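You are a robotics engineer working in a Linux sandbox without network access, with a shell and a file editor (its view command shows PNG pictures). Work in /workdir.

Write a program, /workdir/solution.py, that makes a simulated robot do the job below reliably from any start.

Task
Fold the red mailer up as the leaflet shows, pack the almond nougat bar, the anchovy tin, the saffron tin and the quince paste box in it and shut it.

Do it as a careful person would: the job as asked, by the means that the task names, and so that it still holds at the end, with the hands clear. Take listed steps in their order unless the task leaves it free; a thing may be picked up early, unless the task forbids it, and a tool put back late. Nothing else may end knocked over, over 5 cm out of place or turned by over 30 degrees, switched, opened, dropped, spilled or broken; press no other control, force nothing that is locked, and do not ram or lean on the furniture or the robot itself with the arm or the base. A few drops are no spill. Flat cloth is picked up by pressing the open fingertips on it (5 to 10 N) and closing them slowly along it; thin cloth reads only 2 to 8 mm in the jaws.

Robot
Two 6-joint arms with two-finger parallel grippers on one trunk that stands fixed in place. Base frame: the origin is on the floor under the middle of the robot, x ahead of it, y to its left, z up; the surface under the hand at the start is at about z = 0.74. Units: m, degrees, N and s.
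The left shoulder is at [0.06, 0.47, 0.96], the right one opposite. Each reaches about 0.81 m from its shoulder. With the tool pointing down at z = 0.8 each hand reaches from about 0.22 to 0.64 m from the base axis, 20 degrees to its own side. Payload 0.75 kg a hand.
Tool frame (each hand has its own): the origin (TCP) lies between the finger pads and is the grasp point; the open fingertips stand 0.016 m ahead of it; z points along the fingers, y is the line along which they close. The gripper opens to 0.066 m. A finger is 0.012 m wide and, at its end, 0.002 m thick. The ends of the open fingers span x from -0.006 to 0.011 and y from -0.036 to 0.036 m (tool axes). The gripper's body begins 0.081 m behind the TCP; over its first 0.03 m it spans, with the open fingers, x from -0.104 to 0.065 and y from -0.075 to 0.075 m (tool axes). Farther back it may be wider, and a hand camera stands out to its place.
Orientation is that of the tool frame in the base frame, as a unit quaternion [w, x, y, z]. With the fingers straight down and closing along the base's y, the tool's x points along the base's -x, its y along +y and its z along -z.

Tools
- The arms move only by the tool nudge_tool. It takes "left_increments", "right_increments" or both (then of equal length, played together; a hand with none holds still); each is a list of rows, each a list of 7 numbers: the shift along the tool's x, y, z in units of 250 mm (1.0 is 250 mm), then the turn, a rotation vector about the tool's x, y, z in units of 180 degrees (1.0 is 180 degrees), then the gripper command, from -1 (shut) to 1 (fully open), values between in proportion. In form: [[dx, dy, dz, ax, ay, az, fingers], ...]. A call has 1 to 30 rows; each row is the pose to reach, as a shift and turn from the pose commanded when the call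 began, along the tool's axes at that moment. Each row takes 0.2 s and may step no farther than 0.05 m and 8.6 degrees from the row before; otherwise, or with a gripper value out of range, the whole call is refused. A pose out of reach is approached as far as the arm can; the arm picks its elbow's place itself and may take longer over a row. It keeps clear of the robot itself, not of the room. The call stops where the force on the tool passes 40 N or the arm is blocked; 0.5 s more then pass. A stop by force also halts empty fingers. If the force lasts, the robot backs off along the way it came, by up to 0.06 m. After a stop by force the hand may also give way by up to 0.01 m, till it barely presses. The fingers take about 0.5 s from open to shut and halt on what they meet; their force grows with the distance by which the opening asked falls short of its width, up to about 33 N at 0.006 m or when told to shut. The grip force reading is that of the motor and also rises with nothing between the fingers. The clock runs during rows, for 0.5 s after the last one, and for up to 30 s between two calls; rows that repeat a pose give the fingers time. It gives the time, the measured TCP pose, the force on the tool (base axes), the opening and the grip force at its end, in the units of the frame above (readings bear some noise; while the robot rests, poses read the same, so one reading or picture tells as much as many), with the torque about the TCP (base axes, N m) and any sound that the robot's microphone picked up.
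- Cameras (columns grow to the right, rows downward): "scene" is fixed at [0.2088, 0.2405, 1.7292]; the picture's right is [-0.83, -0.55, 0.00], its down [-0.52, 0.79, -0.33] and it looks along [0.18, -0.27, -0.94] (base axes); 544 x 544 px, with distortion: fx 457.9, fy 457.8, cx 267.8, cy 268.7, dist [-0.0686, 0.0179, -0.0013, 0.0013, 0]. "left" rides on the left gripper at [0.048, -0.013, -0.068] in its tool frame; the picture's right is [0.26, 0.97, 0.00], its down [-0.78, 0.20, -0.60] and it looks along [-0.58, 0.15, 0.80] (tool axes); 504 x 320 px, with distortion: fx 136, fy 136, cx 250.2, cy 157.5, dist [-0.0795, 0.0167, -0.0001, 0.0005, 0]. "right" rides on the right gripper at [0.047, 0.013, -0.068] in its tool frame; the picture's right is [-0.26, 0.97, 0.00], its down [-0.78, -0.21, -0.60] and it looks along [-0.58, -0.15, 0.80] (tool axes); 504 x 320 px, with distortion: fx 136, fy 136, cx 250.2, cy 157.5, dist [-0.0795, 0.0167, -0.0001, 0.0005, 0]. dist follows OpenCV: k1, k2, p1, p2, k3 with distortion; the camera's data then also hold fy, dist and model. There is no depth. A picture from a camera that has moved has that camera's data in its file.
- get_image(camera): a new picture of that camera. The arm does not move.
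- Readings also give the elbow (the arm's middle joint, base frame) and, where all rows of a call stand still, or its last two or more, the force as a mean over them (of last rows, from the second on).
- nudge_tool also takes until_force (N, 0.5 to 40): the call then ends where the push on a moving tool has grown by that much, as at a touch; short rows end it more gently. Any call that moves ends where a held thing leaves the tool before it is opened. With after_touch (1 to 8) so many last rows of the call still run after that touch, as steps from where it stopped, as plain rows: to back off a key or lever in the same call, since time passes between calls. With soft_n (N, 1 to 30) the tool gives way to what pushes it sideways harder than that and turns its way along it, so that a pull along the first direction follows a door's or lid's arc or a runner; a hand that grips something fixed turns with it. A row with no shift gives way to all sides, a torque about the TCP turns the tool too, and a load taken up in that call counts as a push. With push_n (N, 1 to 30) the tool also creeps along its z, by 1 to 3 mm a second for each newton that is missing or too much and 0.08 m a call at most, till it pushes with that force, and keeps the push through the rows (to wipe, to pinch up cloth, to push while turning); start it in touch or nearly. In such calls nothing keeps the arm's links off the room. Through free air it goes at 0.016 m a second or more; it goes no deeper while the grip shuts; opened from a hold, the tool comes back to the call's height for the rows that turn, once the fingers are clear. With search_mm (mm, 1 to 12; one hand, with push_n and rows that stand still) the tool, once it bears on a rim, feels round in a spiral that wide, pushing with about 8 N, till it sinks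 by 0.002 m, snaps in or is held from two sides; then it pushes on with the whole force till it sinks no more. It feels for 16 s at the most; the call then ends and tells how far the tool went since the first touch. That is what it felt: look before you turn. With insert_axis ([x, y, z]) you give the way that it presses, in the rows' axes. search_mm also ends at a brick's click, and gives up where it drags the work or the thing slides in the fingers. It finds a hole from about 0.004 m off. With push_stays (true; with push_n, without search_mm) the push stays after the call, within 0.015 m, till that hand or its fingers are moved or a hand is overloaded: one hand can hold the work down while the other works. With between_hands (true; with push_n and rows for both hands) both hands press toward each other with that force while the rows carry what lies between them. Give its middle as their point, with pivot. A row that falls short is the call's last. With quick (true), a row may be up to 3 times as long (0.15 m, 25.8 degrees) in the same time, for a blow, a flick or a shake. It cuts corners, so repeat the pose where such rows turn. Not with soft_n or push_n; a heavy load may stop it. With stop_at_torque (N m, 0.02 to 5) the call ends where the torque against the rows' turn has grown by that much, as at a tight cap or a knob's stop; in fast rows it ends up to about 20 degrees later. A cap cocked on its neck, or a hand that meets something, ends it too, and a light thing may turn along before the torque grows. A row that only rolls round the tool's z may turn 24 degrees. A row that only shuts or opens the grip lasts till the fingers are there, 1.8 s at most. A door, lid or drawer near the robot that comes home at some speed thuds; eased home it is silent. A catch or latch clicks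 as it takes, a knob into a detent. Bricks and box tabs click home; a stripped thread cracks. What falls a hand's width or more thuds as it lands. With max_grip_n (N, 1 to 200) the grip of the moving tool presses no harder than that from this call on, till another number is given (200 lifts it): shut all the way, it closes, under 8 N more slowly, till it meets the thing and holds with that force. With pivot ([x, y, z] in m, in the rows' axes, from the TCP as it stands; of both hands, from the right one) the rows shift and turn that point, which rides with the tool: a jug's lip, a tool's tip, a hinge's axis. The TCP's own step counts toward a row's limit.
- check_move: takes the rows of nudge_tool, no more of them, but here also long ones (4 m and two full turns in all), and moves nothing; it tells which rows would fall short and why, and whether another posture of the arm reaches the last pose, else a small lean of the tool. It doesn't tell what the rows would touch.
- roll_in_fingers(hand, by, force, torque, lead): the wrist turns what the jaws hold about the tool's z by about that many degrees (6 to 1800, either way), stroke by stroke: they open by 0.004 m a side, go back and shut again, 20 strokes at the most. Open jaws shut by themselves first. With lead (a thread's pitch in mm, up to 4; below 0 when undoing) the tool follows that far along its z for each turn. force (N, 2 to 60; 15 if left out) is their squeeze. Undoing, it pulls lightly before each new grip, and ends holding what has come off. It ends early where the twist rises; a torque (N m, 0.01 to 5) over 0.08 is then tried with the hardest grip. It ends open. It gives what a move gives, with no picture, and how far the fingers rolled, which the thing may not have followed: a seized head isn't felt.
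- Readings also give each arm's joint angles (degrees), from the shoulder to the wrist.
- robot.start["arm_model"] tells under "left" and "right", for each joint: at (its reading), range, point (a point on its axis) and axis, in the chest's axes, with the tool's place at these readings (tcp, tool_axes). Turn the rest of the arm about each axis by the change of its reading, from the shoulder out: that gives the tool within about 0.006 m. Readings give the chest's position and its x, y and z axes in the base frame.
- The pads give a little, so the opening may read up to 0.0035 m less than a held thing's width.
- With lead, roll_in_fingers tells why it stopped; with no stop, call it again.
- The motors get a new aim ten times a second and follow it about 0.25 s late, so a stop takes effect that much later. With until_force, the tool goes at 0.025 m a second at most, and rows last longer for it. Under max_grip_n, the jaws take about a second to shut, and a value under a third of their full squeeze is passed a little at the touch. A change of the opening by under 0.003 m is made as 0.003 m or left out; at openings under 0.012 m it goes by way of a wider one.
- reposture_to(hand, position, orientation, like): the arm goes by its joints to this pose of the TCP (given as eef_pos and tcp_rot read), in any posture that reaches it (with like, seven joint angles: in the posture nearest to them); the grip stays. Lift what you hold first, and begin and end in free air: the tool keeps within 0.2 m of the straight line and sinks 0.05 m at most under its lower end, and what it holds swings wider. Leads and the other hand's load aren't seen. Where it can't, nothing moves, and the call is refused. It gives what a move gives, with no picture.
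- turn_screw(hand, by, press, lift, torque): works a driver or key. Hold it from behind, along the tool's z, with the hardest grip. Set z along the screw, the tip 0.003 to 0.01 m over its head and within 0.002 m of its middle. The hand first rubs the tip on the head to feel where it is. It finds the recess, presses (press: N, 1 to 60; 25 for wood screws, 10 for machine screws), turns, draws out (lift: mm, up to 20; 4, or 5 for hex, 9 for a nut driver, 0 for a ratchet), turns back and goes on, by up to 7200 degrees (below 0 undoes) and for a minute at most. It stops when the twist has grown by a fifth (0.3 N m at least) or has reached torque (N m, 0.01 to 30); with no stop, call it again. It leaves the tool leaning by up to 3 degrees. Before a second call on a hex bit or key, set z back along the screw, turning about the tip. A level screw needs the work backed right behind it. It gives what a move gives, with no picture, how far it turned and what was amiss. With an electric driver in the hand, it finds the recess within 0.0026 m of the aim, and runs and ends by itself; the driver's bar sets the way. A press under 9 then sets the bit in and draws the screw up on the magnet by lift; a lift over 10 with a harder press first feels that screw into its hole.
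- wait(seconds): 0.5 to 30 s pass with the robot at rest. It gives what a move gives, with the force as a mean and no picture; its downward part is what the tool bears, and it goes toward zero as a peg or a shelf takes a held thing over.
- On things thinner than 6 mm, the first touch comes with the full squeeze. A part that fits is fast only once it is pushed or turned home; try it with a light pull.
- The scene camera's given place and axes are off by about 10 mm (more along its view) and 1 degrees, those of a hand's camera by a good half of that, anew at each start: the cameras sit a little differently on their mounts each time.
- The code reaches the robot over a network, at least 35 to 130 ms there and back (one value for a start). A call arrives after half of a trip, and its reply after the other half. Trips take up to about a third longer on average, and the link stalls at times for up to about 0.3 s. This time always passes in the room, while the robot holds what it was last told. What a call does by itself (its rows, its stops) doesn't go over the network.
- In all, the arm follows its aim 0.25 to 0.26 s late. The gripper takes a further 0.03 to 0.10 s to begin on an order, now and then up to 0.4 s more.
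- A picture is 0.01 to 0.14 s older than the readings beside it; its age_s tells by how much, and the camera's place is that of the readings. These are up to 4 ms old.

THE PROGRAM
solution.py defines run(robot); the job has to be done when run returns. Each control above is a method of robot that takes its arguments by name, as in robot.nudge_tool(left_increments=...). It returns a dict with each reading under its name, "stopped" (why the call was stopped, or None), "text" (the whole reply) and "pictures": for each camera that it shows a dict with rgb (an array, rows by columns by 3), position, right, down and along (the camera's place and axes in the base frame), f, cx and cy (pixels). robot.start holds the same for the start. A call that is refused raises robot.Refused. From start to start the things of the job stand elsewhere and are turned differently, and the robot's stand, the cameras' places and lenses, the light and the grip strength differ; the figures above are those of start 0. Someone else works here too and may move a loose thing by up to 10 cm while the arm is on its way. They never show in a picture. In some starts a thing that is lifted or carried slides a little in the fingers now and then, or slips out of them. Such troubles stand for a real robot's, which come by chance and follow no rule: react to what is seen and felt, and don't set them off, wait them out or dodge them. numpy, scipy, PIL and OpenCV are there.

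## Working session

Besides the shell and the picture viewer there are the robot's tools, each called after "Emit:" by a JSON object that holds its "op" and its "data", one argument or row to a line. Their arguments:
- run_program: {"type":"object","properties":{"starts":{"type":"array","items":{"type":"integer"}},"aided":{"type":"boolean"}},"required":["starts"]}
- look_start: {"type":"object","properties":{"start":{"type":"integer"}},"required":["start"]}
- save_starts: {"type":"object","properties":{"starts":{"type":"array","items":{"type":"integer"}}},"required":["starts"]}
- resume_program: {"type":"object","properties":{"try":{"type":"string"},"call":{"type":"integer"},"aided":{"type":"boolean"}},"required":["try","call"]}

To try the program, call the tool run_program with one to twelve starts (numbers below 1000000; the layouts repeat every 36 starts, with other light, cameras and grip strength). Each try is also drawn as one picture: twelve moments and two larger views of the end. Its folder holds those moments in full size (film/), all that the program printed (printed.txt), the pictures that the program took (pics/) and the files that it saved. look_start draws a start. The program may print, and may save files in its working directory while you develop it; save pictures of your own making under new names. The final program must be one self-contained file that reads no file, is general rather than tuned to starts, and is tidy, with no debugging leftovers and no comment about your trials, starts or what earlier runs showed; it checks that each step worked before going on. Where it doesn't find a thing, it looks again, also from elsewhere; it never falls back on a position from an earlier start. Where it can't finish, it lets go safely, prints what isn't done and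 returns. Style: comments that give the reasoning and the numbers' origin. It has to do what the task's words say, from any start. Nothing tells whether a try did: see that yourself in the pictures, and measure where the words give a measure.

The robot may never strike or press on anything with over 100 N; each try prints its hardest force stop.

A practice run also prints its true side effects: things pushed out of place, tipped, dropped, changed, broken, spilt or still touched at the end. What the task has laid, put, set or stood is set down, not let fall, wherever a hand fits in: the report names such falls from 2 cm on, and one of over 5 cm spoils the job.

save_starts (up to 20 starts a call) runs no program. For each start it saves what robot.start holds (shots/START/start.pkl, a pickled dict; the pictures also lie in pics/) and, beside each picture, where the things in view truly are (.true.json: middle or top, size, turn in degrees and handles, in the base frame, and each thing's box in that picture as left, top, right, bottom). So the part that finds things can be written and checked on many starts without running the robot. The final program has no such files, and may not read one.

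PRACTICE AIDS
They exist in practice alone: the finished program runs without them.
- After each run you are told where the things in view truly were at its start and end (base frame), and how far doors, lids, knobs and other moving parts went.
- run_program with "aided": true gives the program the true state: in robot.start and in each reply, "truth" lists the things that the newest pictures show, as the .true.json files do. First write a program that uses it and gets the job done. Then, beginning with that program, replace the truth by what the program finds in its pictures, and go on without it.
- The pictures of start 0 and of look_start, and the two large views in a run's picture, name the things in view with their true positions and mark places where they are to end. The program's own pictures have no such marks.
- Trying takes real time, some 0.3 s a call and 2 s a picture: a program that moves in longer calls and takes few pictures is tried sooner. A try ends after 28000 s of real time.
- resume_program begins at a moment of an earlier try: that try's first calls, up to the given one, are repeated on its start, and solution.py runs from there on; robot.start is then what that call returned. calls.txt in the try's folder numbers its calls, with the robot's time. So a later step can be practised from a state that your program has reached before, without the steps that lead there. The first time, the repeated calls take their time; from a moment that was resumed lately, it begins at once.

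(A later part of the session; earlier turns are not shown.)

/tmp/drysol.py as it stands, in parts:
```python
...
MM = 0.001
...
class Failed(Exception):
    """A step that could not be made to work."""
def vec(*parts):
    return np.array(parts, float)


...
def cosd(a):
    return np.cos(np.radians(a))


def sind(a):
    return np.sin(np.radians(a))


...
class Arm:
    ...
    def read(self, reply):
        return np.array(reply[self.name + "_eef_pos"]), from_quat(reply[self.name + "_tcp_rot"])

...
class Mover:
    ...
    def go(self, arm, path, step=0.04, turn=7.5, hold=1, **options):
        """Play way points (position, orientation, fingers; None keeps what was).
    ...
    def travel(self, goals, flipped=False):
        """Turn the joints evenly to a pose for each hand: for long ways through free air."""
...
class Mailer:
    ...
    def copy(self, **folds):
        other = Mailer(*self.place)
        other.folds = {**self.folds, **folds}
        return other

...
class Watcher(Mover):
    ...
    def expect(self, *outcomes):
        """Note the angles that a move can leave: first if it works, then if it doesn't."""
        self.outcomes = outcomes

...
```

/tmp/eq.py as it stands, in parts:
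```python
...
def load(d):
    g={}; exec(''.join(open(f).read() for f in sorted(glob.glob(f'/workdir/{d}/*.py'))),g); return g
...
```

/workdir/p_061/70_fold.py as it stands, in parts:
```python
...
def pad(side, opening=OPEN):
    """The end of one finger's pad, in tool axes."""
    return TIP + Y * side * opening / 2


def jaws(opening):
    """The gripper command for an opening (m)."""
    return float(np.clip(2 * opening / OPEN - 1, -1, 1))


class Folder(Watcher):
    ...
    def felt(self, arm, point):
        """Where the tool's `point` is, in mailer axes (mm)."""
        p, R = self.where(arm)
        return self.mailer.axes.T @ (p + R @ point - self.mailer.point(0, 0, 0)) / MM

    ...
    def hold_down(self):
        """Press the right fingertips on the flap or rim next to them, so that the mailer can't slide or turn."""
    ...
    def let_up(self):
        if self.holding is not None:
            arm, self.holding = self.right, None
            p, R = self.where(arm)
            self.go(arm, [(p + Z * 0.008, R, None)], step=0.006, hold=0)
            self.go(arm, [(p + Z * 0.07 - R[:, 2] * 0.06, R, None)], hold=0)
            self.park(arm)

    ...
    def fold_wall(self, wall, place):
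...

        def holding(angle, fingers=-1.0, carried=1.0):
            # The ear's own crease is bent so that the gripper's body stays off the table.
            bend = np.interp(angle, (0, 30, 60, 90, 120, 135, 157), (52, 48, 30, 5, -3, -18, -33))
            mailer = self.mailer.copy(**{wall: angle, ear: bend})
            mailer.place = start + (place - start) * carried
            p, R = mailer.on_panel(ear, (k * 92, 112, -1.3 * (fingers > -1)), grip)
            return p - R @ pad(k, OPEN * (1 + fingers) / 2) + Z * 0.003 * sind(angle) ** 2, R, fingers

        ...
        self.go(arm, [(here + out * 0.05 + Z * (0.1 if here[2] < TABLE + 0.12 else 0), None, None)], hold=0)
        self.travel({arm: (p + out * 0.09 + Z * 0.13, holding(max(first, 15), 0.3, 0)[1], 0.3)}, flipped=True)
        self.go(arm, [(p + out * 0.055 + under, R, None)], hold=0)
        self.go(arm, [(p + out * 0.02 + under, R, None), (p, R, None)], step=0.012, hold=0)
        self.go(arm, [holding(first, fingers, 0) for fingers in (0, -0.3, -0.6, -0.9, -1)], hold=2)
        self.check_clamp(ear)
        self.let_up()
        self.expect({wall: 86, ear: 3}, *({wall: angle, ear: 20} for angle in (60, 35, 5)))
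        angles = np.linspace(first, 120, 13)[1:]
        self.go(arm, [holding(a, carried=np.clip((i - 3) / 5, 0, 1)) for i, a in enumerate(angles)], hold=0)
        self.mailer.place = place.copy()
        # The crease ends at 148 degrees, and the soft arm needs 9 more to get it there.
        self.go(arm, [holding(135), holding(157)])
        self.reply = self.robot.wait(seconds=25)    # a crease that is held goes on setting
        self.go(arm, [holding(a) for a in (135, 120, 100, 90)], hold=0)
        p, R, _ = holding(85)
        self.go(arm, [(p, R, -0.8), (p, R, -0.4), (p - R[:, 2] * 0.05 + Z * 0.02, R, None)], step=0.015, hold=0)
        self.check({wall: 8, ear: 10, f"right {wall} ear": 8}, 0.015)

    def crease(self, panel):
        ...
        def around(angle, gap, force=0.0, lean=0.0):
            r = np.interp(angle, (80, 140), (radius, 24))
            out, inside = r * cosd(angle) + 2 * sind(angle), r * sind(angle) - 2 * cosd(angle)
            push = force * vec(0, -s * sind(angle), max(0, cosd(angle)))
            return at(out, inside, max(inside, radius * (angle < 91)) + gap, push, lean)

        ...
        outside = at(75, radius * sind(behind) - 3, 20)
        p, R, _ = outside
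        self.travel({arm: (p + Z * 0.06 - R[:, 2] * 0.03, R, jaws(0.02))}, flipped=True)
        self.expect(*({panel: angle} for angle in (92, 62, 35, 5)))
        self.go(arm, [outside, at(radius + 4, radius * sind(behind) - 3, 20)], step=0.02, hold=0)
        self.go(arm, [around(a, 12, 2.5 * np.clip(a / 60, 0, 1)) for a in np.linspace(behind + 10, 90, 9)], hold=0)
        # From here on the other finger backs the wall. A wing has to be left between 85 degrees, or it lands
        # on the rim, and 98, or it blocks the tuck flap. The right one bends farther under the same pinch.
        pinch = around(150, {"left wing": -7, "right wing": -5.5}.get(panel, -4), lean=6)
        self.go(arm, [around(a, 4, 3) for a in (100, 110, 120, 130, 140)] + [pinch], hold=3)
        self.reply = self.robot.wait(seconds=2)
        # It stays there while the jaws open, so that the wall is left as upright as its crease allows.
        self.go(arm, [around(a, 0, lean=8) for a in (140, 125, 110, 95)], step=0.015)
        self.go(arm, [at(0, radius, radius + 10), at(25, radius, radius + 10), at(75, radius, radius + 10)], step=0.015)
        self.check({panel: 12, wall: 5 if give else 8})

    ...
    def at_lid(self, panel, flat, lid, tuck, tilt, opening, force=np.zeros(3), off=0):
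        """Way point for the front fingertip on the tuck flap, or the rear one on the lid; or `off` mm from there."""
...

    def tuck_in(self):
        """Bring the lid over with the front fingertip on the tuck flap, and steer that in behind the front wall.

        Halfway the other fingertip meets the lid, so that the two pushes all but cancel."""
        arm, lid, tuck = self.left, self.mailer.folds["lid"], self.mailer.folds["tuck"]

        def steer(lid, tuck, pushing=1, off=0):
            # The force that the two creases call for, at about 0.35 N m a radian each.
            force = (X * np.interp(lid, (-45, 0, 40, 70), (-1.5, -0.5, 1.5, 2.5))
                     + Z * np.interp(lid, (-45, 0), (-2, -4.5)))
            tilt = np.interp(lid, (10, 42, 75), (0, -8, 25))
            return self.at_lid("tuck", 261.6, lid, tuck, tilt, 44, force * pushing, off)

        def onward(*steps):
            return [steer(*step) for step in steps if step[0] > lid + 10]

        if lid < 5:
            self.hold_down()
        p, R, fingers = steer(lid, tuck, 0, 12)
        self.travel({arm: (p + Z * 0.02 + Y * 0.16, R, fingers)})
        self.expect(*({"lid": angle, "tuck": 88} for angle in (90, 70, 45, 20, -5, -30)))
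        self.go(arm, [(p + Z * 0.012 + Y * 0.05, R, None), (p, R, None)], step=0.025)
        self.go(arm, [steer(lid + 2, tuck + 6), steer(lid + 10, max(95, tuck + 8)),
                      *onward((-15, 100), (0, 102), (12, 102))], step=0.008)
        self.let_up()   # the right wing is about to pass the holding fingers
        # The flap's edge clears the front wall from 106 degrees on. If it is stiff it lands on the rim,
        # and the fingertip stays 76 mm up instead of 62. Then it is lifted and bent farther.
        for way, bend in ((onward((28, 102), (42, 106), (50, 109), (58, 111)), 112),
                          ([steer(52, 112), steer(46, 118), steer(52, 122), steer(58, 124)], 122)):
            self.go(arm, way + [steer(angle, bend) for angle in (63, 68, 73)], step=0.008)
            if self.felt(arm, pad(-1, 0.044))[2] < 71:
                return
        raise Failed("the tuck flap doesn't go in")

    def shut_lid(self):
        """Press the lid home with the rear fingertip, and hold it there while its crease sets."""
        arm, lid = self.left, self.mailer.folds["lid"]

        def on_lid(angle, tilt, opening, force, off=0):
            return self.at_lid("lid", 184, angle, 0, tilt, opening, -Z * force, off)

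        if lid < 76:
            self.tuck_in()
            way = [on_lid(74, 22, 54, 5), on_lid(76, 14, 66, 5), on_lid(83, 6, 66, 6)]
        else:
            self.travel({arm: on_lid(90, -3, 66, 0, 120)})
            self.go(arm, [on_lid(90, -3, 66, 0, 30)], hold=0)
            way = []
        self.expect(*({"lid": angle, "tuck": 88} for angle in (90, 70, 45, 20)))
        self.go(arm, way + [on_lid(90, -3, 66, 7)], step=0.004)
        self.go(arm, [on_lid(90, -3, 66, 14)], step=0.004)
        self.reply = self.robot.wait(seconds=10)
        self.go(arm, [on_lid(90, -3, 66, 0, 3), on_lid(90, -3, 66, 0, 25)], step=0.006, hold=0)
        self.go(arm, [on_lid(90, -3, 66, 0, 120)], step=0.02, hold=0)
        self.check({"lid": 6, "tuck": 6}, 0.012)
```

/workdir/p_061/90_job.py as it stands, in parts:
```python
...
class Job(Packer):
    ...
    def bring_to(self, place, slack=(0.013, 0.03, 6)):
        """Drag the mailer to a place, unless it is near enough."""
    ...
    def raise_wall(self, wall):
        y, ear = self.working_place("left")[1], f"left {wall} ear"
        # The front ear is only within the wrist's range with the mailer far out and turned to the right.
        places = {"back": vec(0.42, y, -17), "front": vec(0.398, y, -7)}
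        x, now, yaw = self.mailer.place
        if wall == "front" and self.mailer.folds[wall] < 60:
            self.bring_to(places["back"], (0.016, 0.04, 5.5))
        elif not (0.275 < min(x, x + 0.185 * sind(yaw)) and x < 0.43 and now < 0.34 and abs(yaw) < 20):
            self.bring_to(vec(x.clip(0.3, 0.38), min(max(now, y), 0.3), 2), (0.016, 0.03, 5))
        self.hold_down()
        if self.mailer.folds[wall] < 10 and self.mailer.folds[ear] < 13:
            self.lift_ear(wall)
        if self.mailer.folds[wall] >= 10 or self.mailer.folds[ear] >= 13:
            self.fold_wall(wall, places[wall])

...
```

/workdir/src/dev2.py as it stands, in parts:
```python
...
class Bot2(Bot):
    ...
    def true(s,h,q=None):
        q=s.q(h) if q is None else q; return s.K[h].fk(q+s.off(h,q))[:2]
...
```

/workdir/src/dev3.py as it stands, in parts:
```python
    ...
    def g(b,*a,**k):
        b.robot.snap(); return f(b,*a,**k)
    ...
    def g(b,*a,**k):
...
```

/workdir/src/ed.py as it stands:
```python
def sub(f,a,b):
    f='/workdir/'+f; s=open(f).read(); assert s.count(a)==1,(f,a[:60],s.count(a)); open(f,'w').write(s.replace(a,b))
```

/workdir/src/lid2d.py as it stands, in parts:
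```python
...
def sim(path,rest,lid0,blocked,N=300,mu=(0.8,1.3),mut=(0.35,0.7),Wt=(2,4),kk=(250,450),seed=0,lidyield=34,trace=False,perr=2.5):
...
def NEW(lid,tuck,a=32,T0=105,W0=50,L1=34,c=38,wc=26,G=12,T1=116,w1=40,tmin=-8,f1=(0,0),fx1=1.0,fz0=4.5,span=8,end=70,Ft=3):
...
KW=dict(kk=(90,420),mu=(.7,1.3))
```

```bash
cd /workdir; cat tr.sh; cat src/a2.py | head -40; ls runs | grep -E '^0(5[5-9]|6)' | cut -c1-3 | uniq -c; cat src/un.py | head -40
```

```text
#!/bin/bash
# tr.sh RUN START [FROM [TO]]: compact trace
f=$(ls -d /workdir/runs/$1*start$2)/dev.txt
grep -v "NOTE.*stops so far': '[^']*'}$" $f | grep -v "NOTE.*stopped in row\|^snap\|left the tool" | sed 's/the force on the tool passed its limit//; s/(the reading.*//; s/; the commanded pose.*//; s/stopped in //; s/ box / /; s/z \[0.744, 0.76[01]*\] tilt 0//' | awk -v a=${3:-0} -v b=${4:-99999} '{ if (match($0,/[#>][0-9]+/)) n=substr($0,RSTART+1,RLENGTH-1)+0; if (n>=a && n<=b) print }' | cut -c1-170
import glob,pickle,os,sys,time,json
exec(''.join(open(f).read() for f in sorted(glob.glob('/workdir/p/*.py'))))
np.set_printoptions(precision=2, suppress=True, linewidth=170)
def LOG(run):
    if run=='.': run=sorted(os.listdir('/workdir/runs'))[-1]
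    if not os.path.isdir('/workdir/runs/'+run): run=[r for r in sorted(os.listdir('/workdir/runs')) if r.startswith(run.split('_')[0]) and ('_' not in run or r.endswith('start'+run.split('_')[1]))][0]
    L=pickle.load(open(f'/workdir/runs/{run}/log.pkl','rb'))
    for e in L: e['run']=run
    return L
def PICS(e):
    if 'pics' in e: return e['pics']
    if e['at'] is None: return {}
    f=open(f"/workdir/runs/{e['run']}/pics.bin",'rb'); f.seek(e['at'])
    return {c:{**p,'rgb':cv2.imdecode(p['rgb'],1)} for c,p in pickle.load(f).items()}
def sv(n,im): cv2.imwrite(f'/workdir/v/{n}.png',np.ascontiguousarray(im[:,:,::-1]))
def grid(ims,n):
    h=max(i.shape[0] for i in ims); w=max(i.shape[1] for i in ims)
    ims=[np.pad(i,((0,h-i.shape[0]),(0,w-i.shape[1]),(0,0))) for i in ims]
    while len(ims)%n: ims.append(ims[0]*0)
    return np.vstack([np.hstack(ims[i:i+n]) for i in range(0,len(ims),n)])
def overlay(v,m,k=1.5,txt=''):
    im=cv2.resize(v.rgb,None,fx=k,fy=k,interpolation=cv2.INTER_CUBIC)
    o,f,off,P,g=v.match(m,2)
    for u,ok in zip(v.project(P),f&(abs(off)<1.5)): cv2.circle(im,tuple(((u+.5)*k-.5).round().astype(int)),1,(0,255,0) if ok else (0,0,255),-1)
    cv2.putText(im,txt,(4,16),0,.55,(255,255,0),2); return im
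exec(open('/workdir/src/dev3.py').read().split('def _snapping')[0])
def state(L,n):
    e=[x for x in L if x['n']<=n and x['state']][-1]; b=Job.__new__(Job); b.left,b.right=Arm.__new__(Arm),Arm.__new__(Arm); dev_load(b,pickle.loads(e['state']))
    b.reply=[x['r'] for x in L if x['n']<=n and 'left_eef_pos' in x['r']][-1]; return b
def views(L,*ns):
    out=[]
    for n in ns:
        e=[x for x in L if x['n']==n][0]; b=state(L,n); pics=PICS(e); c=list(pics)[0]
        class Rb:
            def get_image(s,camera): return dict(pictures=pics)
        b.robot=Rb(); out.append(b.view(getattr(b,c,None) if c!='scene' else None))
    return out
def tfolds(L,n):
    T=[x for x in L if x['n']==n][0]['T']; m=T['red mailer']
    return Mailer(*m['centre'][:2],m['yaw']+90).copy(**{k:T['red mailer '+v]['now'] for k,v in TN.items() if 'red mailer '+v in T})
     12 055
     12 056
     12 059
      1 060
     12 061
exec(open('/workdir/src/a2.py').read())
from PIL import Image
def UV(run,n):
    f=glob.glob(f'/workdir/runs/{run}/pics/{n:03d}_*.png')[0]; d=json.load(open(f[:-3]+'json')); d['rgb']=np.array(Image.open(f).convert('RGB'))
    v=View(d); v.spread=(0.012,0.018) if 'scene' in f else (0.012,0.05)
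    if 'scene' in f: v.free[v.strength<0.2]=0
    else: v.free[cv2.dilate(v.dark.astype(np.uint8),np.ones((3,3)))>0]=0
    return v
BOX={'front':90,'back':90,**{f'{s} {k}':a for s in('left','right') for k,a in(('front ear',90),('back ear',90),('outer',90),('rim',80),('inner',99.5),('wing',90))}}
def ufit(vs,m,folds):
    # each view first on its own (camera errors), then together
    for v in vs:
        mm=m.copy(); fit_outline(mm,[v],(0.02,0.02,5),{})
        turn=about(Z,m.place[2]-mm.place[2]); v.eye=m.point(0,0,0)+turn@(v.eye-mm.point(0,0,0)); v.R=turn@v.R
        fit(m.copy(),[v],(0,0,0),{k:s for k,s in folds.items()},(9,6,4,2,2))
    m=m.copy(); sh,met,_=fit(m,vs,(0,0,0),folds,(9,6,4,3,2,2,2)); return m,met.sum()/sh.sum()
```

```bash
cd /workdir; grep -n -i "leaf" src/*.py p/*.py exp/*.py 2>/dev/null | head; python3 - <<'E'
import json,glob
names=set()
for n in range(36):
    for c in('scene','left','right'):
        for t in json.load(open(f'/workdir/shots/{n}/pics/000_{c}.true.json'))['things']:
            if 'mailer' not in t['name']: names.add(t['name'])
print(names)
E
for r in 055 056 059; do for d in runs/${r}_*; do echo -n "$d: "; grep -n "crease.*left wing" -A12 $d/dev.txt | grep -o "LW[ :=]*[0-9.]*" | paste -sd' '; done; done | head -40; ./tr.sh 059 236 | grep -n -i "wing" -A4 | head -40
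```

```text
p/90_job.py:19:        range, because the hand comes near the leaflet at the far ear."""
{'saffron tin', 'anchovy tin', 'almond nougat bar', 'quince paste box', 'black treats tray'}
runs/055_start183: 
runs/055_start184: 
runs/055_start185: 
runs/055_start186: 
runs/055_start188: 
runs/055_start194: 
runs/055_start196: 
runs/055_start201: 
runs/055_start204: 
runs/055_start210: 
runs/055_start212: 
runs/055_start215: 
runs/056_start217: 
runs/056_start225: 
runs/056_start227: 
runs/056_start233: 
runs/056_start235: 
runs/056_start236: 
runs/056_start238: 
runs/056_start239: 
runs/056_start242: 
runs/056_start244: 
runs/056_start247: 
runs/056_start249: 
runs/059_start1002: 
runs/059_start1003: 
runs/059_start1011: 
runs/059_start1017: 
runs/059_start1021: 
runs/059_start1023: 
runs/059_start1026: 
runs/059_start1028: 
runs/059_start1029: 
runs/059_start235: 
runs/059_start236: 
runs/059_start249: 
55:#269 fold_in right wing t=662
56-  #281 survey 0.407 0.099 -182 err 1 3 -1 ag 0.90 RW 96/99
57:#281 fold_in left wing t=688
58- >281 drag [0.41, 0.15, -172.505] [0.41, 0.15, -5.0] [0.35, 0.055, -5.0] 
59-  #289 drag 0.406 0.098 -183 err -0 3 0 ag 0.89 RI 99/100
60-  #300 survey 0.350 0.053 -5 err 1 -0 1 ag 0.71 
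61-  #304 hold_down 0.350 0.053 -5 err 2 4 1 ag 0.66 
```

View /workdir/start0/pics/000_scene.png

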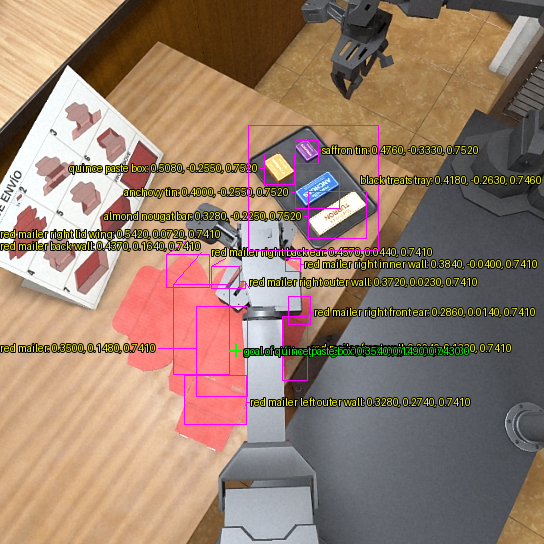

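```bash
cd /workdir; for r in 055 056 059; do for d in runs/${r}_*; do echo -n "${d#runs/}: "; awk '/fold_in left wing/{on=1; printf "| "} /fold_tuck_flap|open_lid|pack_in/{if(on) exit} on&&/survey/&&/LW/{match($0,/LW [0-9-]+\/[0-9-]+/); printf "%s ", substr($0,RSTART,RLENGTH)}' $d/dev.txt; grep -m1 -o "tuck [0-9]*/[0-9]*" $d/dev.txt | paste -sd' ' ; done; done; ./tr.sh 059 236 | sed -n 55,80p
```

```text
055_start183: | LW 92/95 tuck 80/75
055_start184: | LW 96/103 tuck 69/69
055_start185: | LW 89/91 tuck 80/80
055_start186: | LW 94/95 tuck 81/82
055_start188: | LW 96/97 tuck 80/79
055_start194: | LW 95/96 tuck 69/69
055_start196: | LW 90/97 tuck 80/81
055_start201: | LW 94/97 tuck 81/82
055_start204: | LW 93/95 tuck 81/82
055_start210: | LW 92/94 tuck 81/81
055_start212: | LW 92/92 tuck 81/82
055_start215: | LW 92/94 tuck 81/81
056_start217: | LW 92/95 tuck 69/72
056_start225: | LW 100/103 tuck 69/69
056_start227: | LW 94/96 tuck 80/81
056_start233: | LW 91/94 tuck 80/81
056_start235: | LW 95/95 tuck 81/80
056_start236: 
056_start238: | LW 93/95 tuck 81/84
056_start239: | LW 92/93 tuck 80/82
056_start242: | LW 93/95 tuck 80/83
056_start244: | LW 93/96 tuck 81/80
056_start247: | LW 87/92 tuck 81/80
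056_start249: | LW 92/94 tuck 80/81
059_start1002: | LW 94/96 tuck 80/82
059_start1003: | LW 93/95 tuck 81/81
059_start1011: | LW 92/96 tuck 81/75
059_start1017: | LW 92/92 tuck 81/83
059_start1021: | LW 89/90 tuck 81/82
059_start1023: | LW 90/92 tuck 80/83
059_start1026: | LW 90/92 tuck 80/79
059_start1028: | LW 93/96 tuck 81/83
059_start1029: | LW 94/95 tuck 69/75
059_start235: | LW 91/93 tuck 81/80
059_start236: | LW 89/93 tuck 80/82
059_start249: | LW 89/92 tuck 81/82
#269 fold_in right wing t=662
  #281 survey 0.407 0.099 -182 err 1 3 -1 ag 0.90 RW 96/99
#281 fold_in left wing t=688
 >281 drag [0.41, 0.15, -172.505] [0.41, 0.15, -5.0] [0.35, 0.055, -5.0] 
  #289 drag 0.406 0.098 -183 err -0 3 0 ag 0.89 RI 99/100
  #300 survey 0.350 0.053 -5 err 1 -0 1 ag 0.71 
  #304 hold_down 0.350 0.053 -5 err 2 4 1 ag 0.66 
  #318 survey 0.348 0.053 -5 TILT 1 err 2 -2 1 ag 0.81 LW 89/93, RR 94/80, RI 86/100
#318 fold_tuck_flap t=774
  #322 open_lid 0.348 0.053 -5 err -0 1 0 ag 0.82 RR 94/80, RI 86/100
  #329 survey 0.346 0.053 -4 err 2 0 0 ag 0.79 RR 95/80, RI 86/100
#329 pack_in almond nougat bar t=814
  #336 almond 0.95 at 0.392 -0.212 4 err 4 2 1 
  #338 almond 0.95 at 0.393 -0.211 4 err 5 3 1 
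  #345 carry 0.345 0.050 -4 err -0 2 0 ag 0.74 lid -50/-49, tuck 80/82, RR 94/80, RI 86/100
  #352 almond 0.95 at 0.344 0.052 84 err 0 2 -2 z [0.743, 0.76] tilt 0
  #352 almond 0.95 at 0.344 0.052 84 err 0 2 -2 z [0.743, 0.76] tilt 0
#352 pack_in anchovy tin t=860
  #356 anchovy 0.89 at 0.392 -0.290 4 err 1 2 1 
  #358 anchovy 0.93 at 0.394 -0.289 4 err 3 3 1 
  #365 carry 0.345 0.051 -4 err 1 3 0 ag 0.72 RR 94/80, RI 86/100
  #372 anchovy 0.78 at 0.345 0.052 84 err 1 1 -2 z [0.76, 0.777] tilt 0
  #372 anchovy 0.78 at 0.345 0.052 84 err 1 1 -2 z [0.76, 0.777] tilt 0
#372 pack_in saffron tin t=892
  #376 saffron 0.62 at 0.355 -0.390 92 err 1 4 -1 
  #378 saffron 0.86 at 0.357 -0.391 92 err 3 3 -1 
```

```bash
cd /workdir; export OMP_NUM_THREADS=1; cat > /tmp/t2.py <<'E'
exec(open('/workdir/src/lid2d.py').read())
import sys
for txt in sys.argv[1:]:
    kw=eval(f'dict({txt})'); print(txt)
    for rest,lid,bl,ly in((81,-50,0,34),(69,-45,1,34),(69,25,1,45),(55,53,1,45)): print('  ',rest,lid,sim(NEW(lid,rest,**kw),rest,lid,bl,N=150,lidyield=ly,**KW),flush=True)
E
time python3 /tmp/t2.py "a=30,W0=44,T0=102,c=30,G=20,wc=22,w1=34" "a=36,W0=50,T0=103,c=30,G=20" "a=33,W0=46,T0=102,c=33,G=20,wc=24,w1=37"
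```

```text
a=30,W0=44,T0=102,c=30,G=20,wc=22,w1=34
   81 -50 in 0.99 never 0.00 margin [6, 16, 24] tuck [109, 120, 129] xb [-1, 0, 0] a [20, 23, 26] end lid [69, 72, 75] tuck [110, 120, 129]
   69 -45 in 0.92 never 0.00 margin [-1, 10, 16] tuck [100, 113, 120] xb [0, 0, 0] a [19, 22, 25] end lid [69, 73, 75] tuck [101, 114, 120]
   69 25 in 0.73 never 0.00 margin [-9, 4, 15] tuck [91, 107, 118] xb [0, 0, 7] a [18, 20, 22] end lid [73, 74, 76] tuck [88, 107, 118]
   55 53 in 0.00 never 0.00 margin [-32, -25, -10] tuck [59, 70, 90] xb [2, 12, 20] a [20, 22, 24] end lid [75, 77, 79] tuck [58, 65, 102]
a=36,W0=50,T0=103,c=30,G=20
   81 -50 in 1.00 never 0.00 margin [12, 19, 25] tuck [115, 124, 131] xb [-3, 0, 0] a [25, 27, 30] end lid [69, 72, 75] tuck [115, 124, 131]
   69 -45 in 1.00 never 0.00 margin [5, 12, 17] tuck [108, 116, 121] xb [0, 0, 0] a [24, 27, 31] end lid [69, 73, 75] tuck [108, 116, 121]
   69 25 in 0.85 never 0.00 margin [-5, 7, 15] tuck [97, 110, 119] xb [0, 0, 7] a [21, 23, 27] end lid [73, 75, 77] tuck [94, 111, 119]
   55 53 in 0.01 never 0.00 margin [-31, -24, -10] tuck [62, 71, 91] xb [2, 14, 22] a [26, 28, 30] end lid [76, 79, 80] tuck [59, 67, 104]
a=33,W0=46,T0=102,c=33,G=20,wc=24,w1=37
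   81 -50 in 1.00 never 0.00 margin [12, 20, 27] tuck [115, 125, 133] xb [-3, 0, 0] a [22, 25, 28] end lid [69, 72, 75] tuck [116, 125, 133]
   69 -45 in 0.99 never 0.00 margin [5, 12, 17] tuck [107, 116, 121] xb [0, 0, 0] a [21, 25, 29] end lid [69, 72, 75] tuck [108, 116, 121]
   69 25 in 0.77 never 0.00 margin [-6, 6, 15] tuck [95, 108, 119] xb [0, 0, 5] a [19, 21, 24] end lid [73, 75, 77] tuck [94, 109, 120]
   55 53 in 0.01 never 0.00 margin [-31, -24, -11] tuck [61, 71, 89] xb [1, 12, 20] a [23, 25, 26] end lid [76, 78, 80] tuck [59, 66, 104]
real	0m22.037s
user	0m21.997s
sys	0m0.036s
```

```bash
cd /workdir; export OMP_NUM_THREADS=1; cat > /tmp/c.py <<'E'
exec(open('/workdir/src/a2.py').read())
for r in sorted(glob.glob('/workdir/runs/059_*'))+sorted(glob.glob('/workdir/runs/056_*'))[:8]:
    L=pickle.load(open(r+'/log.pkl','rb'))
    if r.endswith('1002'): print(L[5].keys())
    w=[i for i,e in enumerate(L) if 'wait' in str(e.get('name',e.get('call','')))][:1]
    if not w: print('none',r); continue
    out=[]
    for e in L[w[0]-4:w[0]+4]:
        T=e.get('T')
        if T and 'red mailer' in T:
            m=T['red mailer']; g=lambda k:T.get('red mailer '+k,{}).get('now',np.nan)
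            out.append(f"({m['centre'][0]:.3f} {m['centre'][1]:.3f} {m['yaw']+90:.0f} w{g('back wall'):.0f} e{g('left back ear'):.0f})")
    print(r[-8:],*[o for i,o in enumerate(out) if i==0 or o!=out[i-1]])
E
time python3 /tmp/c.py
```

```text
dict_keys(['n', 'kind', 'kw', 'r', 'T', 'at', 'state'])
none /workdir/runs/059_start1002
none /workdir/runs/059_start1003
none /workdir/runs/059_start1011
none /workdir/runs/059_start1017
none /workdir/runs/059_start1021
none /workdir/runs/059_start1023
none /workdir/runs/059_start1026
none /workdir/runs/059_start1028
none /workdir/runs/059_start1029
none /workdir/runs/059_start235
none /workdir/runs/059_start236
none /workdir/runs/059_start249
none /workdir/runs/056_start217
none /workdir/runs/056_start225
none /workdir/runs/056_start227
none /workdir/runs/056_start233
none /workdir/runs/056_start235
none /workdir/runs/056_start236
none /workdir/runs/056_start238
none /workdir/runs/056_start239
real	0m1.728s
user	0m1.511s
sys	0m0.149s
```

```bash
cd /workdir; export OMP_NUM_THREADS=1; sed -i "s/e.get('name',e.get('call',''))/e['kind']/" /tmp/c.py; python3 /tmp/c.py
```

```text
dict_keys(['n', 'kind', 'kw', 'r', 'T', 'at', 'state'])
tart1002 (0.358 0.191 6 w-0 e51) (0.415 0.216 -20 w120 e-1) (0.420 0.214 -18 w144 e-28) (0.411 0.214 -22 w149 e-34) (0.420 0.209 -17 w92 e3) (0.421 0.211 -16 w89 e4)
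tart1003 (0.411 0.284 1 w-0 e51) (0.419 0.257 -18 w118 e-2) (0.421 0.256 -17 w143 e-28) (0.412 0.257 -22 w147 e-31) (0.421 0.251 -17 w92 e4) (0.422 0.252 -17 w87 e4)
tart1011 (0.292 0.055 10 w-1 e51) (0.292 0.056 10 w-1 e51) (0.419 0.176 -23 w118 e2) (0.425 0.171 -20 w142 e-28) (0.417 0.171 -24 w146 e-30) (0.427 0.166 -18 w91 e5) (0.427 0.168 -17 w87 e3)
tart1017 (0.350 0.165 -12 w-0 e51) (0.412 0.185 -25 w119 e3) (0.418 0.183 -23 w143 e-27) (0.409 0.183 -27 w147 e-30) (0.425 0.173 -16 w92 e3) (0.424 0.173 -14 w87 e4)
tart1021 (0.404 0.233 8 w-0 e52) (0.404 0.234 8 w-0 e52) (0.424 0.214 -16 w118 e-4) (0.426 0.215 -15 w143 e-29) (0.418 0.215 -19 w148 e-34) (0.424 0.213 -16 w91 e3) (0.424 0.214 -15 w88 e3)
tart1023 (0.399 0.218 -5 w-0 e51) (0.404 0.185 -27 w117 e7) (0.406 0.180 -24 w142 e-24) (0.397 0.180 -28 w145 e-27) (0.418 0.165 -18 w92 e5) (0.416 0.169 -15 w85 e4)
tart1026 (0.301 0.319 2 w-0 e52) (0.407 0.325 -38 w117 e16) (0.413 0.310 -29 w142 e-24) (0.406 0.311 -32 w145 e-26) (0.435 0.286 -17 w93 e3) (0.434 0.291 -15 w86 e3)
tart1028 (0.339 0.155 15 w0 e51) (0.420 0.175 -22 w114 e2) (0.421 0.175 -22 w119 e1) (0.428 0.172 -20 w143 e-28) (0.418 0.172 -25 w148 e-32) (0.430 0.163 -16 w92 e3) (0.430 0.165 -15 w88 e1)
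tart1029 (0.302 0.182 -12 w-0 e52) (0.303 0.182 -12 w-0 e52) (0.409 0.200 -31 w118 e9) (0.416 0.194 -27 w143 e-26) (0.408 0.194 -30 w146 e-28) (0.429 0.175 -17 w93 e3) (0.428 0.176 -16 w87 e4)
start235 (0.346 0.119 -4 w-0 e51) (0.427 0.165 -15 w119 e-6) (0.428 0.169 -16 w144 e-28) (0.420 0.169 -20 w149 e-35) (0.424 0.167 -17 w92 e4) (0.425 0.169 -16 w89 e4)
start236 (0.339 0.159 15 w0 e50) (0.426 0.176 -16 w113 e-3) (0.426 0.176 -16 w119 e-4) (0.430 0.175 -17 w143 e-30) (0.422 0.175 -21 w147 e-33) (0.422 0.178 -19 w91 e6) (0.421 0.177 -18 w88 e-0)
start249 (0.299 0.200 1 w-0 e52) (0.407 0.220 -29 w118 e8) (0.414 0.212 -23 w142 e-26) (0.404 0.213 -28 w146 e-28) (0.426 0.197 -16 w92 e3) (0.426 0.198 -15 w86 e4)
start217 (0.351 0.196 -10 w-0 e52) (0.399 0.190 -33 w117 e12) (0.404 0.180 -26 w141 e-24) (0.395 0.181 -30 w145 e-26) (0.422 0.160 -17 w92 e4) (0.423 0.162 -15 w86 e4)
start225 (0.348 0.162 -12 w0 e51) (0.348 0.163 -12 w0 e51) (0.414 0.178 -20 w119 e-0) (0.420 0.175 -18 w143 e-28) (0.412 0.175 -22 w148 e-33) (0.421 0.170 -17 w92 e4) (0.421 0.172 -15 w88 e1)
start227 (0.299 0.164 7 w-0 e52) (0.420 0.171 -19 w118 e-1) (0.425 0.167 -17 w143 e-28) (0.418 0.167 -20 w148 e-33) (0.422 0.165 -17 w90 e5) (0.423 0.166 -16 w88 e3)
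start233 (0.347 0.257 -1 w-0 e52) (0.400 0.184 -29 w118 e8) (0.405 0.177 -24 w142 e-26) (0.397 0.177 -27 w146 e-29) (0.416 0.164 -18 w92 e5) (0.417 0.167 -17 w87 e4)
start235 (0.346 0.118 -4 w-0 e52) (0.346 0.118 -4 w-0 e51) (0.417 0.173 -20 w118 e-0) (0.421 0.171 -18 w143 e-28) (0.412 0.171 -22 w148 e-33) (0.420 0.168 -18 w92 e6) (0.421 0.170 -18 w88 e4)
none /workdir/runs/056_start236
start238 (0.303 0.230 -7 w-0 e51) (0.391 0.245 -38 w108 e22) (0.392 0.232 -33 w141 e-22) (0.385 0.234 -36 w144 e-24) (0.416 0.207 -17 w91 e5) (0.417 0.210 -16 w84 e4)
start239 (0.303 0.227 -2 w-0 e52) (0.378 0.249 -58 w82 e50) (0.364 0.216 -51 w140 e-15) (0.362 0.217 -52 w141 e-15) (0.409 0.166 -25 w96 e9) (0.408 0.172 -21 w82 e4)
```

```bash
cd /workdir; export OMP_NUM_THREADS=1; cat > /tmp/e1.py <<'E'
exec(open('/workdir/src/ed.py').read())
F='p/70_fold.py'
sub(F,'''        def holding(angle, fingers=-1.0, carried=1.0):''','''        def holding(angle, fingers=-1.0, carried=1.0, lift=0.003):''')
sub(F,'''/ 2) + Z * 0.003 * sind(angle) ** 2, R, fingers''','''/ 2) + Z * lift * sind(angle) ** 2, R, fingers''')
sub(F,'''        angles = np.linspace(first, 120, 13)[1:]
        self.go(arm, [holding(a, carried=np.clip((i - 3) / 5, 0, 1)) for i, a in enumerate(angles)], hold=0)
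        self.mailer.place = place.copy()
        # The crease ends at 148 degrees, and the soft arm needs 9 more to get it there.
        self.go(arm, [holding(135), holding(157)])
''','''        # A strained crease presses the floor on the table, whose friction would swing the mailer round
        # the ear. So it is carried after a first bend, at the angle that this leaves.
        rest = max(first, 65)
        self.go(arm, [holding(a, carried=0) for a in (*np.linspace(first, 120, 13)[1:], 100, 80, rest)], hold=0)
        self.go(arm, [holding(rest, carried=part, lift=0.007) for part in np.linspace(0, 1, 7)], step=0.015, hold=0)
        self.mailer.place = place.copy()
        # The crease ends at 148 degrees, and the soft arm needs 9 more to get it there.
        self.go(arm, [holding(a) for a in (rest, 90, 105, 120, 135, 157)])
''')
sub(F,'''        pinch = around(150, {"left wing": -7, "right wing": -5.5}.get(panel, -4), lean=6)
''','''        # A second pinch adds to the first, so that one is lighter.
        gap = {"left wing": -7, "right wing": -5.5}[panel] + 3 * (self.tries == 2) if wall == "lid" else -4
        pinch = around(150, gap, lean=6)
''')
s=open(F).read(); i=s.index('    def tuck_in(self):')
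s=s[:i]+'''    def tuck_in(self):
        """Bring the lid over with the front fingertip on the tuck flap, and steer that in behind the front wall.

        Halfway the other fingertip meets the lid, so that the two pushes all but cancel.
        Returns that fingertip's place on the blank (mm)."""
        arm, lid, tuck = self.left, self.mailer.folds["lid"], self.mailer.folds["tuck"]
        # A flap that was bent fully rests at 81 degrees. One that met a wing on the way rests at 69,
        # and pushing it far enough would slide the box.
        stiff = tuck < 77 or self.tries > 1
        flat, opening = (267.6, 50) if stiff else (261.6, 44)

        def steer(lid, tuck, pushing=1, off=0):
            # The force that the two creases call for, at about 0.35 N m a radian each.
            force = (X * np.interp(lid, (-45, 0, 40, 70), (-1.5, -0.5, 1.5, 2.5))
                     + Z * np.interp(lid, (-45, 0), (-2, -4.5)))
            tilt = np.interp(lid, (10, 42, 75), (0, -8, 25))
            return self.at_lid("tuck", flat, lid, tuck, tilt, opening, force * pushing, off)

        def onward(*steps):
            return [steer(*step) for step in steps if step[0] > lid + 10]

        def pinching(first):
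            # The jaws close across the corner of lid and flap, which puts no load on the box.
            # Tilted 30 degrees less than the lid, the fingers halve that corner.
            for angle in (first + 3, first + 6, first + 9, *np.linspace(first + 12, 70, 5)):
                part = min(1, (angle - first) / 12)
                force = (X - 4.5 * Z) * (1 - part) - 3 * (X * cosd(angle) + Z * sind(angle)) * part
                p, R, _ = self.at_lid("tuck", flat, angle, 102 + 14 * part, angle - 30, opening - 10 * part, force)
                yield p, R, jaws((opening - 24 * part) * MM)

        def gone_in(way, grip):
            # The flap's edge clears the front wall from 106 degrees on. If it lands on the rim instead,
            # the fingertip stays 76 mm up, not 62.
            self.go(arm, way, step=0.008, max_grip_n=grip)
            return self.felt(arm, pad(-1, self.reply["left_grip_width"]))[2] < 71

        if lid < 5:
            self.hold_down()
        p, R, fingers = steer(lid, tuck, 0, 12)
        self.travel({arm: (p + Z * 0.02 + Y * 0.16, R, fingers)})
        self.expect(*({"lid": angle, "tuck": 88} for angle in (90, 70, 45, 20, -5, -30)))
        self.go(arm, [(p + Z * 0.012 + Y * 0.05, R, None), (p, R, None)], step=0.025)
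        self.go(arm, [steer(lid + 2, tuck + 6), steer(lid + 10, max(95, tuck + 8)),
                      *onward((-15, 100), (0, 102), (12, 102))], step=0.008)
        self.let_up()   # the right wing is about to pass the holding fingers
        if stiff:
            way = [*onward((28, 102)), *pinching(np.clip(lid + 10, 28, 46))]
        elif gone_in(onward((28, 102), (42, 106), (50, 109), (58, 111), (63, 112), (68, 112), (73, 112)), 200):
            return 184
        else:
            way = [steer(52, 112), steer(42, 108), *pinching(42)]
        if not gone_in(way, 20):
            raise Failed("the tuck flap doesn't go in")
        self.go(arm, [self.at_lid("lid", 196, 72, 0, 28, 44, -Z * 5)], step=0.004, hold=0, max_grip_n=200)
        return 196

    def shut_lid(self):
        """Press the lid home with the rear fingertip, and hold it there while its crease sets."""
        arm, ajar = self.left, self.mailer.folds["lid"] < 76
        flat = self.tuck_in() if ajar else 184

        def on_lid(angle, tilt, opening, force, off=0):
            return self.at_lid("lid", flat, angle, 0, tilt, opening, -Z * force, off)

        if ajar:
'''+s[s.index('            way = [on_lid(74, 22, 54, 5)'):]
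open(F,'w').write(s)
J='p/90_job.py'
sub(J,'''        if wall == "front" and self.mailer.folds[wall] < 60:
            self.bring_to(places["back"], (0.016, 0.04, 5.5))
        elif not (0.275 < min(x, x + 0.185 * sind(yaw)) and x < 0.43 and now < 0.34 and abs(yaw) < 20):
            self.bring_to(vec(x.clip(0.3, 0.38), min(max(now, y), 0.3), 2), (0.016, 0.03, 5))
        self.hold_down()
''','''        within_reach = 0.275 < min(x, x + 0.185 * sind(yaw)) and x < 0.43 and now < 0.34 and abs(yaw) < 20
        if wall == "back" and self.mailer.folds[wall] < 30 and not within_reach:
            self.bring_to(vec(x.clip(0.3, 0.38), min(max(now, y), 0.3), 2), (0.016, 0.03, 5))
        self.hold_down()
        if wall == "front" and (np.abs(self.mailer.place - places["back"]) > (0.035, 0.06, 13)).any():
            # Beside the standing lid there is no room for a hand on the floor, so the back ear serves as a handle.
            wall = "back"
''')
E
python3 /tmp/e1.py; sed -n '/def raise_wall/,/def fold_in/p' p/90_job.py; sed -n '/def shut_lid/,$p' p/70_fold.py
```

```text
    def raise_wall(self, wall):
        y, ear = self.working_place("left")[1], f"left {wall} ear"
        # The front ear is only within the wrist's range with the mailer far out and turned to the right.
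        places = {"back": vec(0.42, y, -17), "front": vec(0.398, y, -7)}
        x, now, yaw = self.mailer.place
        within_reach = 0.275 < min(x, x + 0.185 * sind(yaw)) and x < 0.43 and now < 0.34 and abs(yaw) < 20
        if wall == "back" and self.mailer.folds[wall] < 30 and not within_reach:
            self.bring_to(vec(x.clip(0.3, 0.38), min(max(now, y), 0.3), 2), (0.016, 0.03, 5))
        self.hold_down()
        if wall == "front" and (np.abs(self.mailer.place - places["back"]) > (0.035, 0.06, 13)).any():
            # Beside the standing lid there is no room for a hand on the floor, so the back ear serves as a handle.
            wall = "back"
        if self.mailer.folds[wall] < 10 and self.mailer.folds[ear] < 13:
            self.lift_ear(wall)
        if self.mailer.folds[wall] >= 10 or self.mailer.folds[ear] >= 13:
            self.fold_wall(wall, places[wall])

    def fold_in(self, panel):
    def shut_lid(self):
        """Press the lid home with the rear fingertip, and hold it there while its crease sets."""
        arm, ajar = self.left, self.mailer.folds["lid"] < 76
        flat = self.tuck_in() if ajar else 184

        def on_lid(angle, tilt, opening, force, off=0):
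            return self.at_lid("lid", flat, angle, 0, tilt, opening, -Z * force, off)

        if ajar:
            way = [on_lid(74, 22, 54, 5), on_lid(76, 14, 66, 5), on_lid(83, 6, 66, 6)]
        else:
            self.travel({arm: on_lid(90, -3, 66, 0, 120)})
            self.go(arm, [on_lid(90, -3, 66, 0, 30)], hold=0)
            way = []
        self.expect(*({"lid": angle, "tuck": 88} for angle in (90, 70, 45, 20)))
        self.go(arm, way + [on_lid(90, -3, 66, 7)], step=0.004)
        self.go(arm, [on_lid(90, -3, 66, 14)], step=0.004)
        self.reply = self.robot.wait(seconds=10)
        self.go(arm, [on_lid(90, -3, 66, 0, 3), on_lid(90, -3, 66, 0, 25)], step=0.006, hold=0)
        self.go(arm, [on_lid(90, -3, 66, 0, 120)], step=0.02, hold=0)
        self.check({"lid": 6, "tuck": 6}, 0.012)
```

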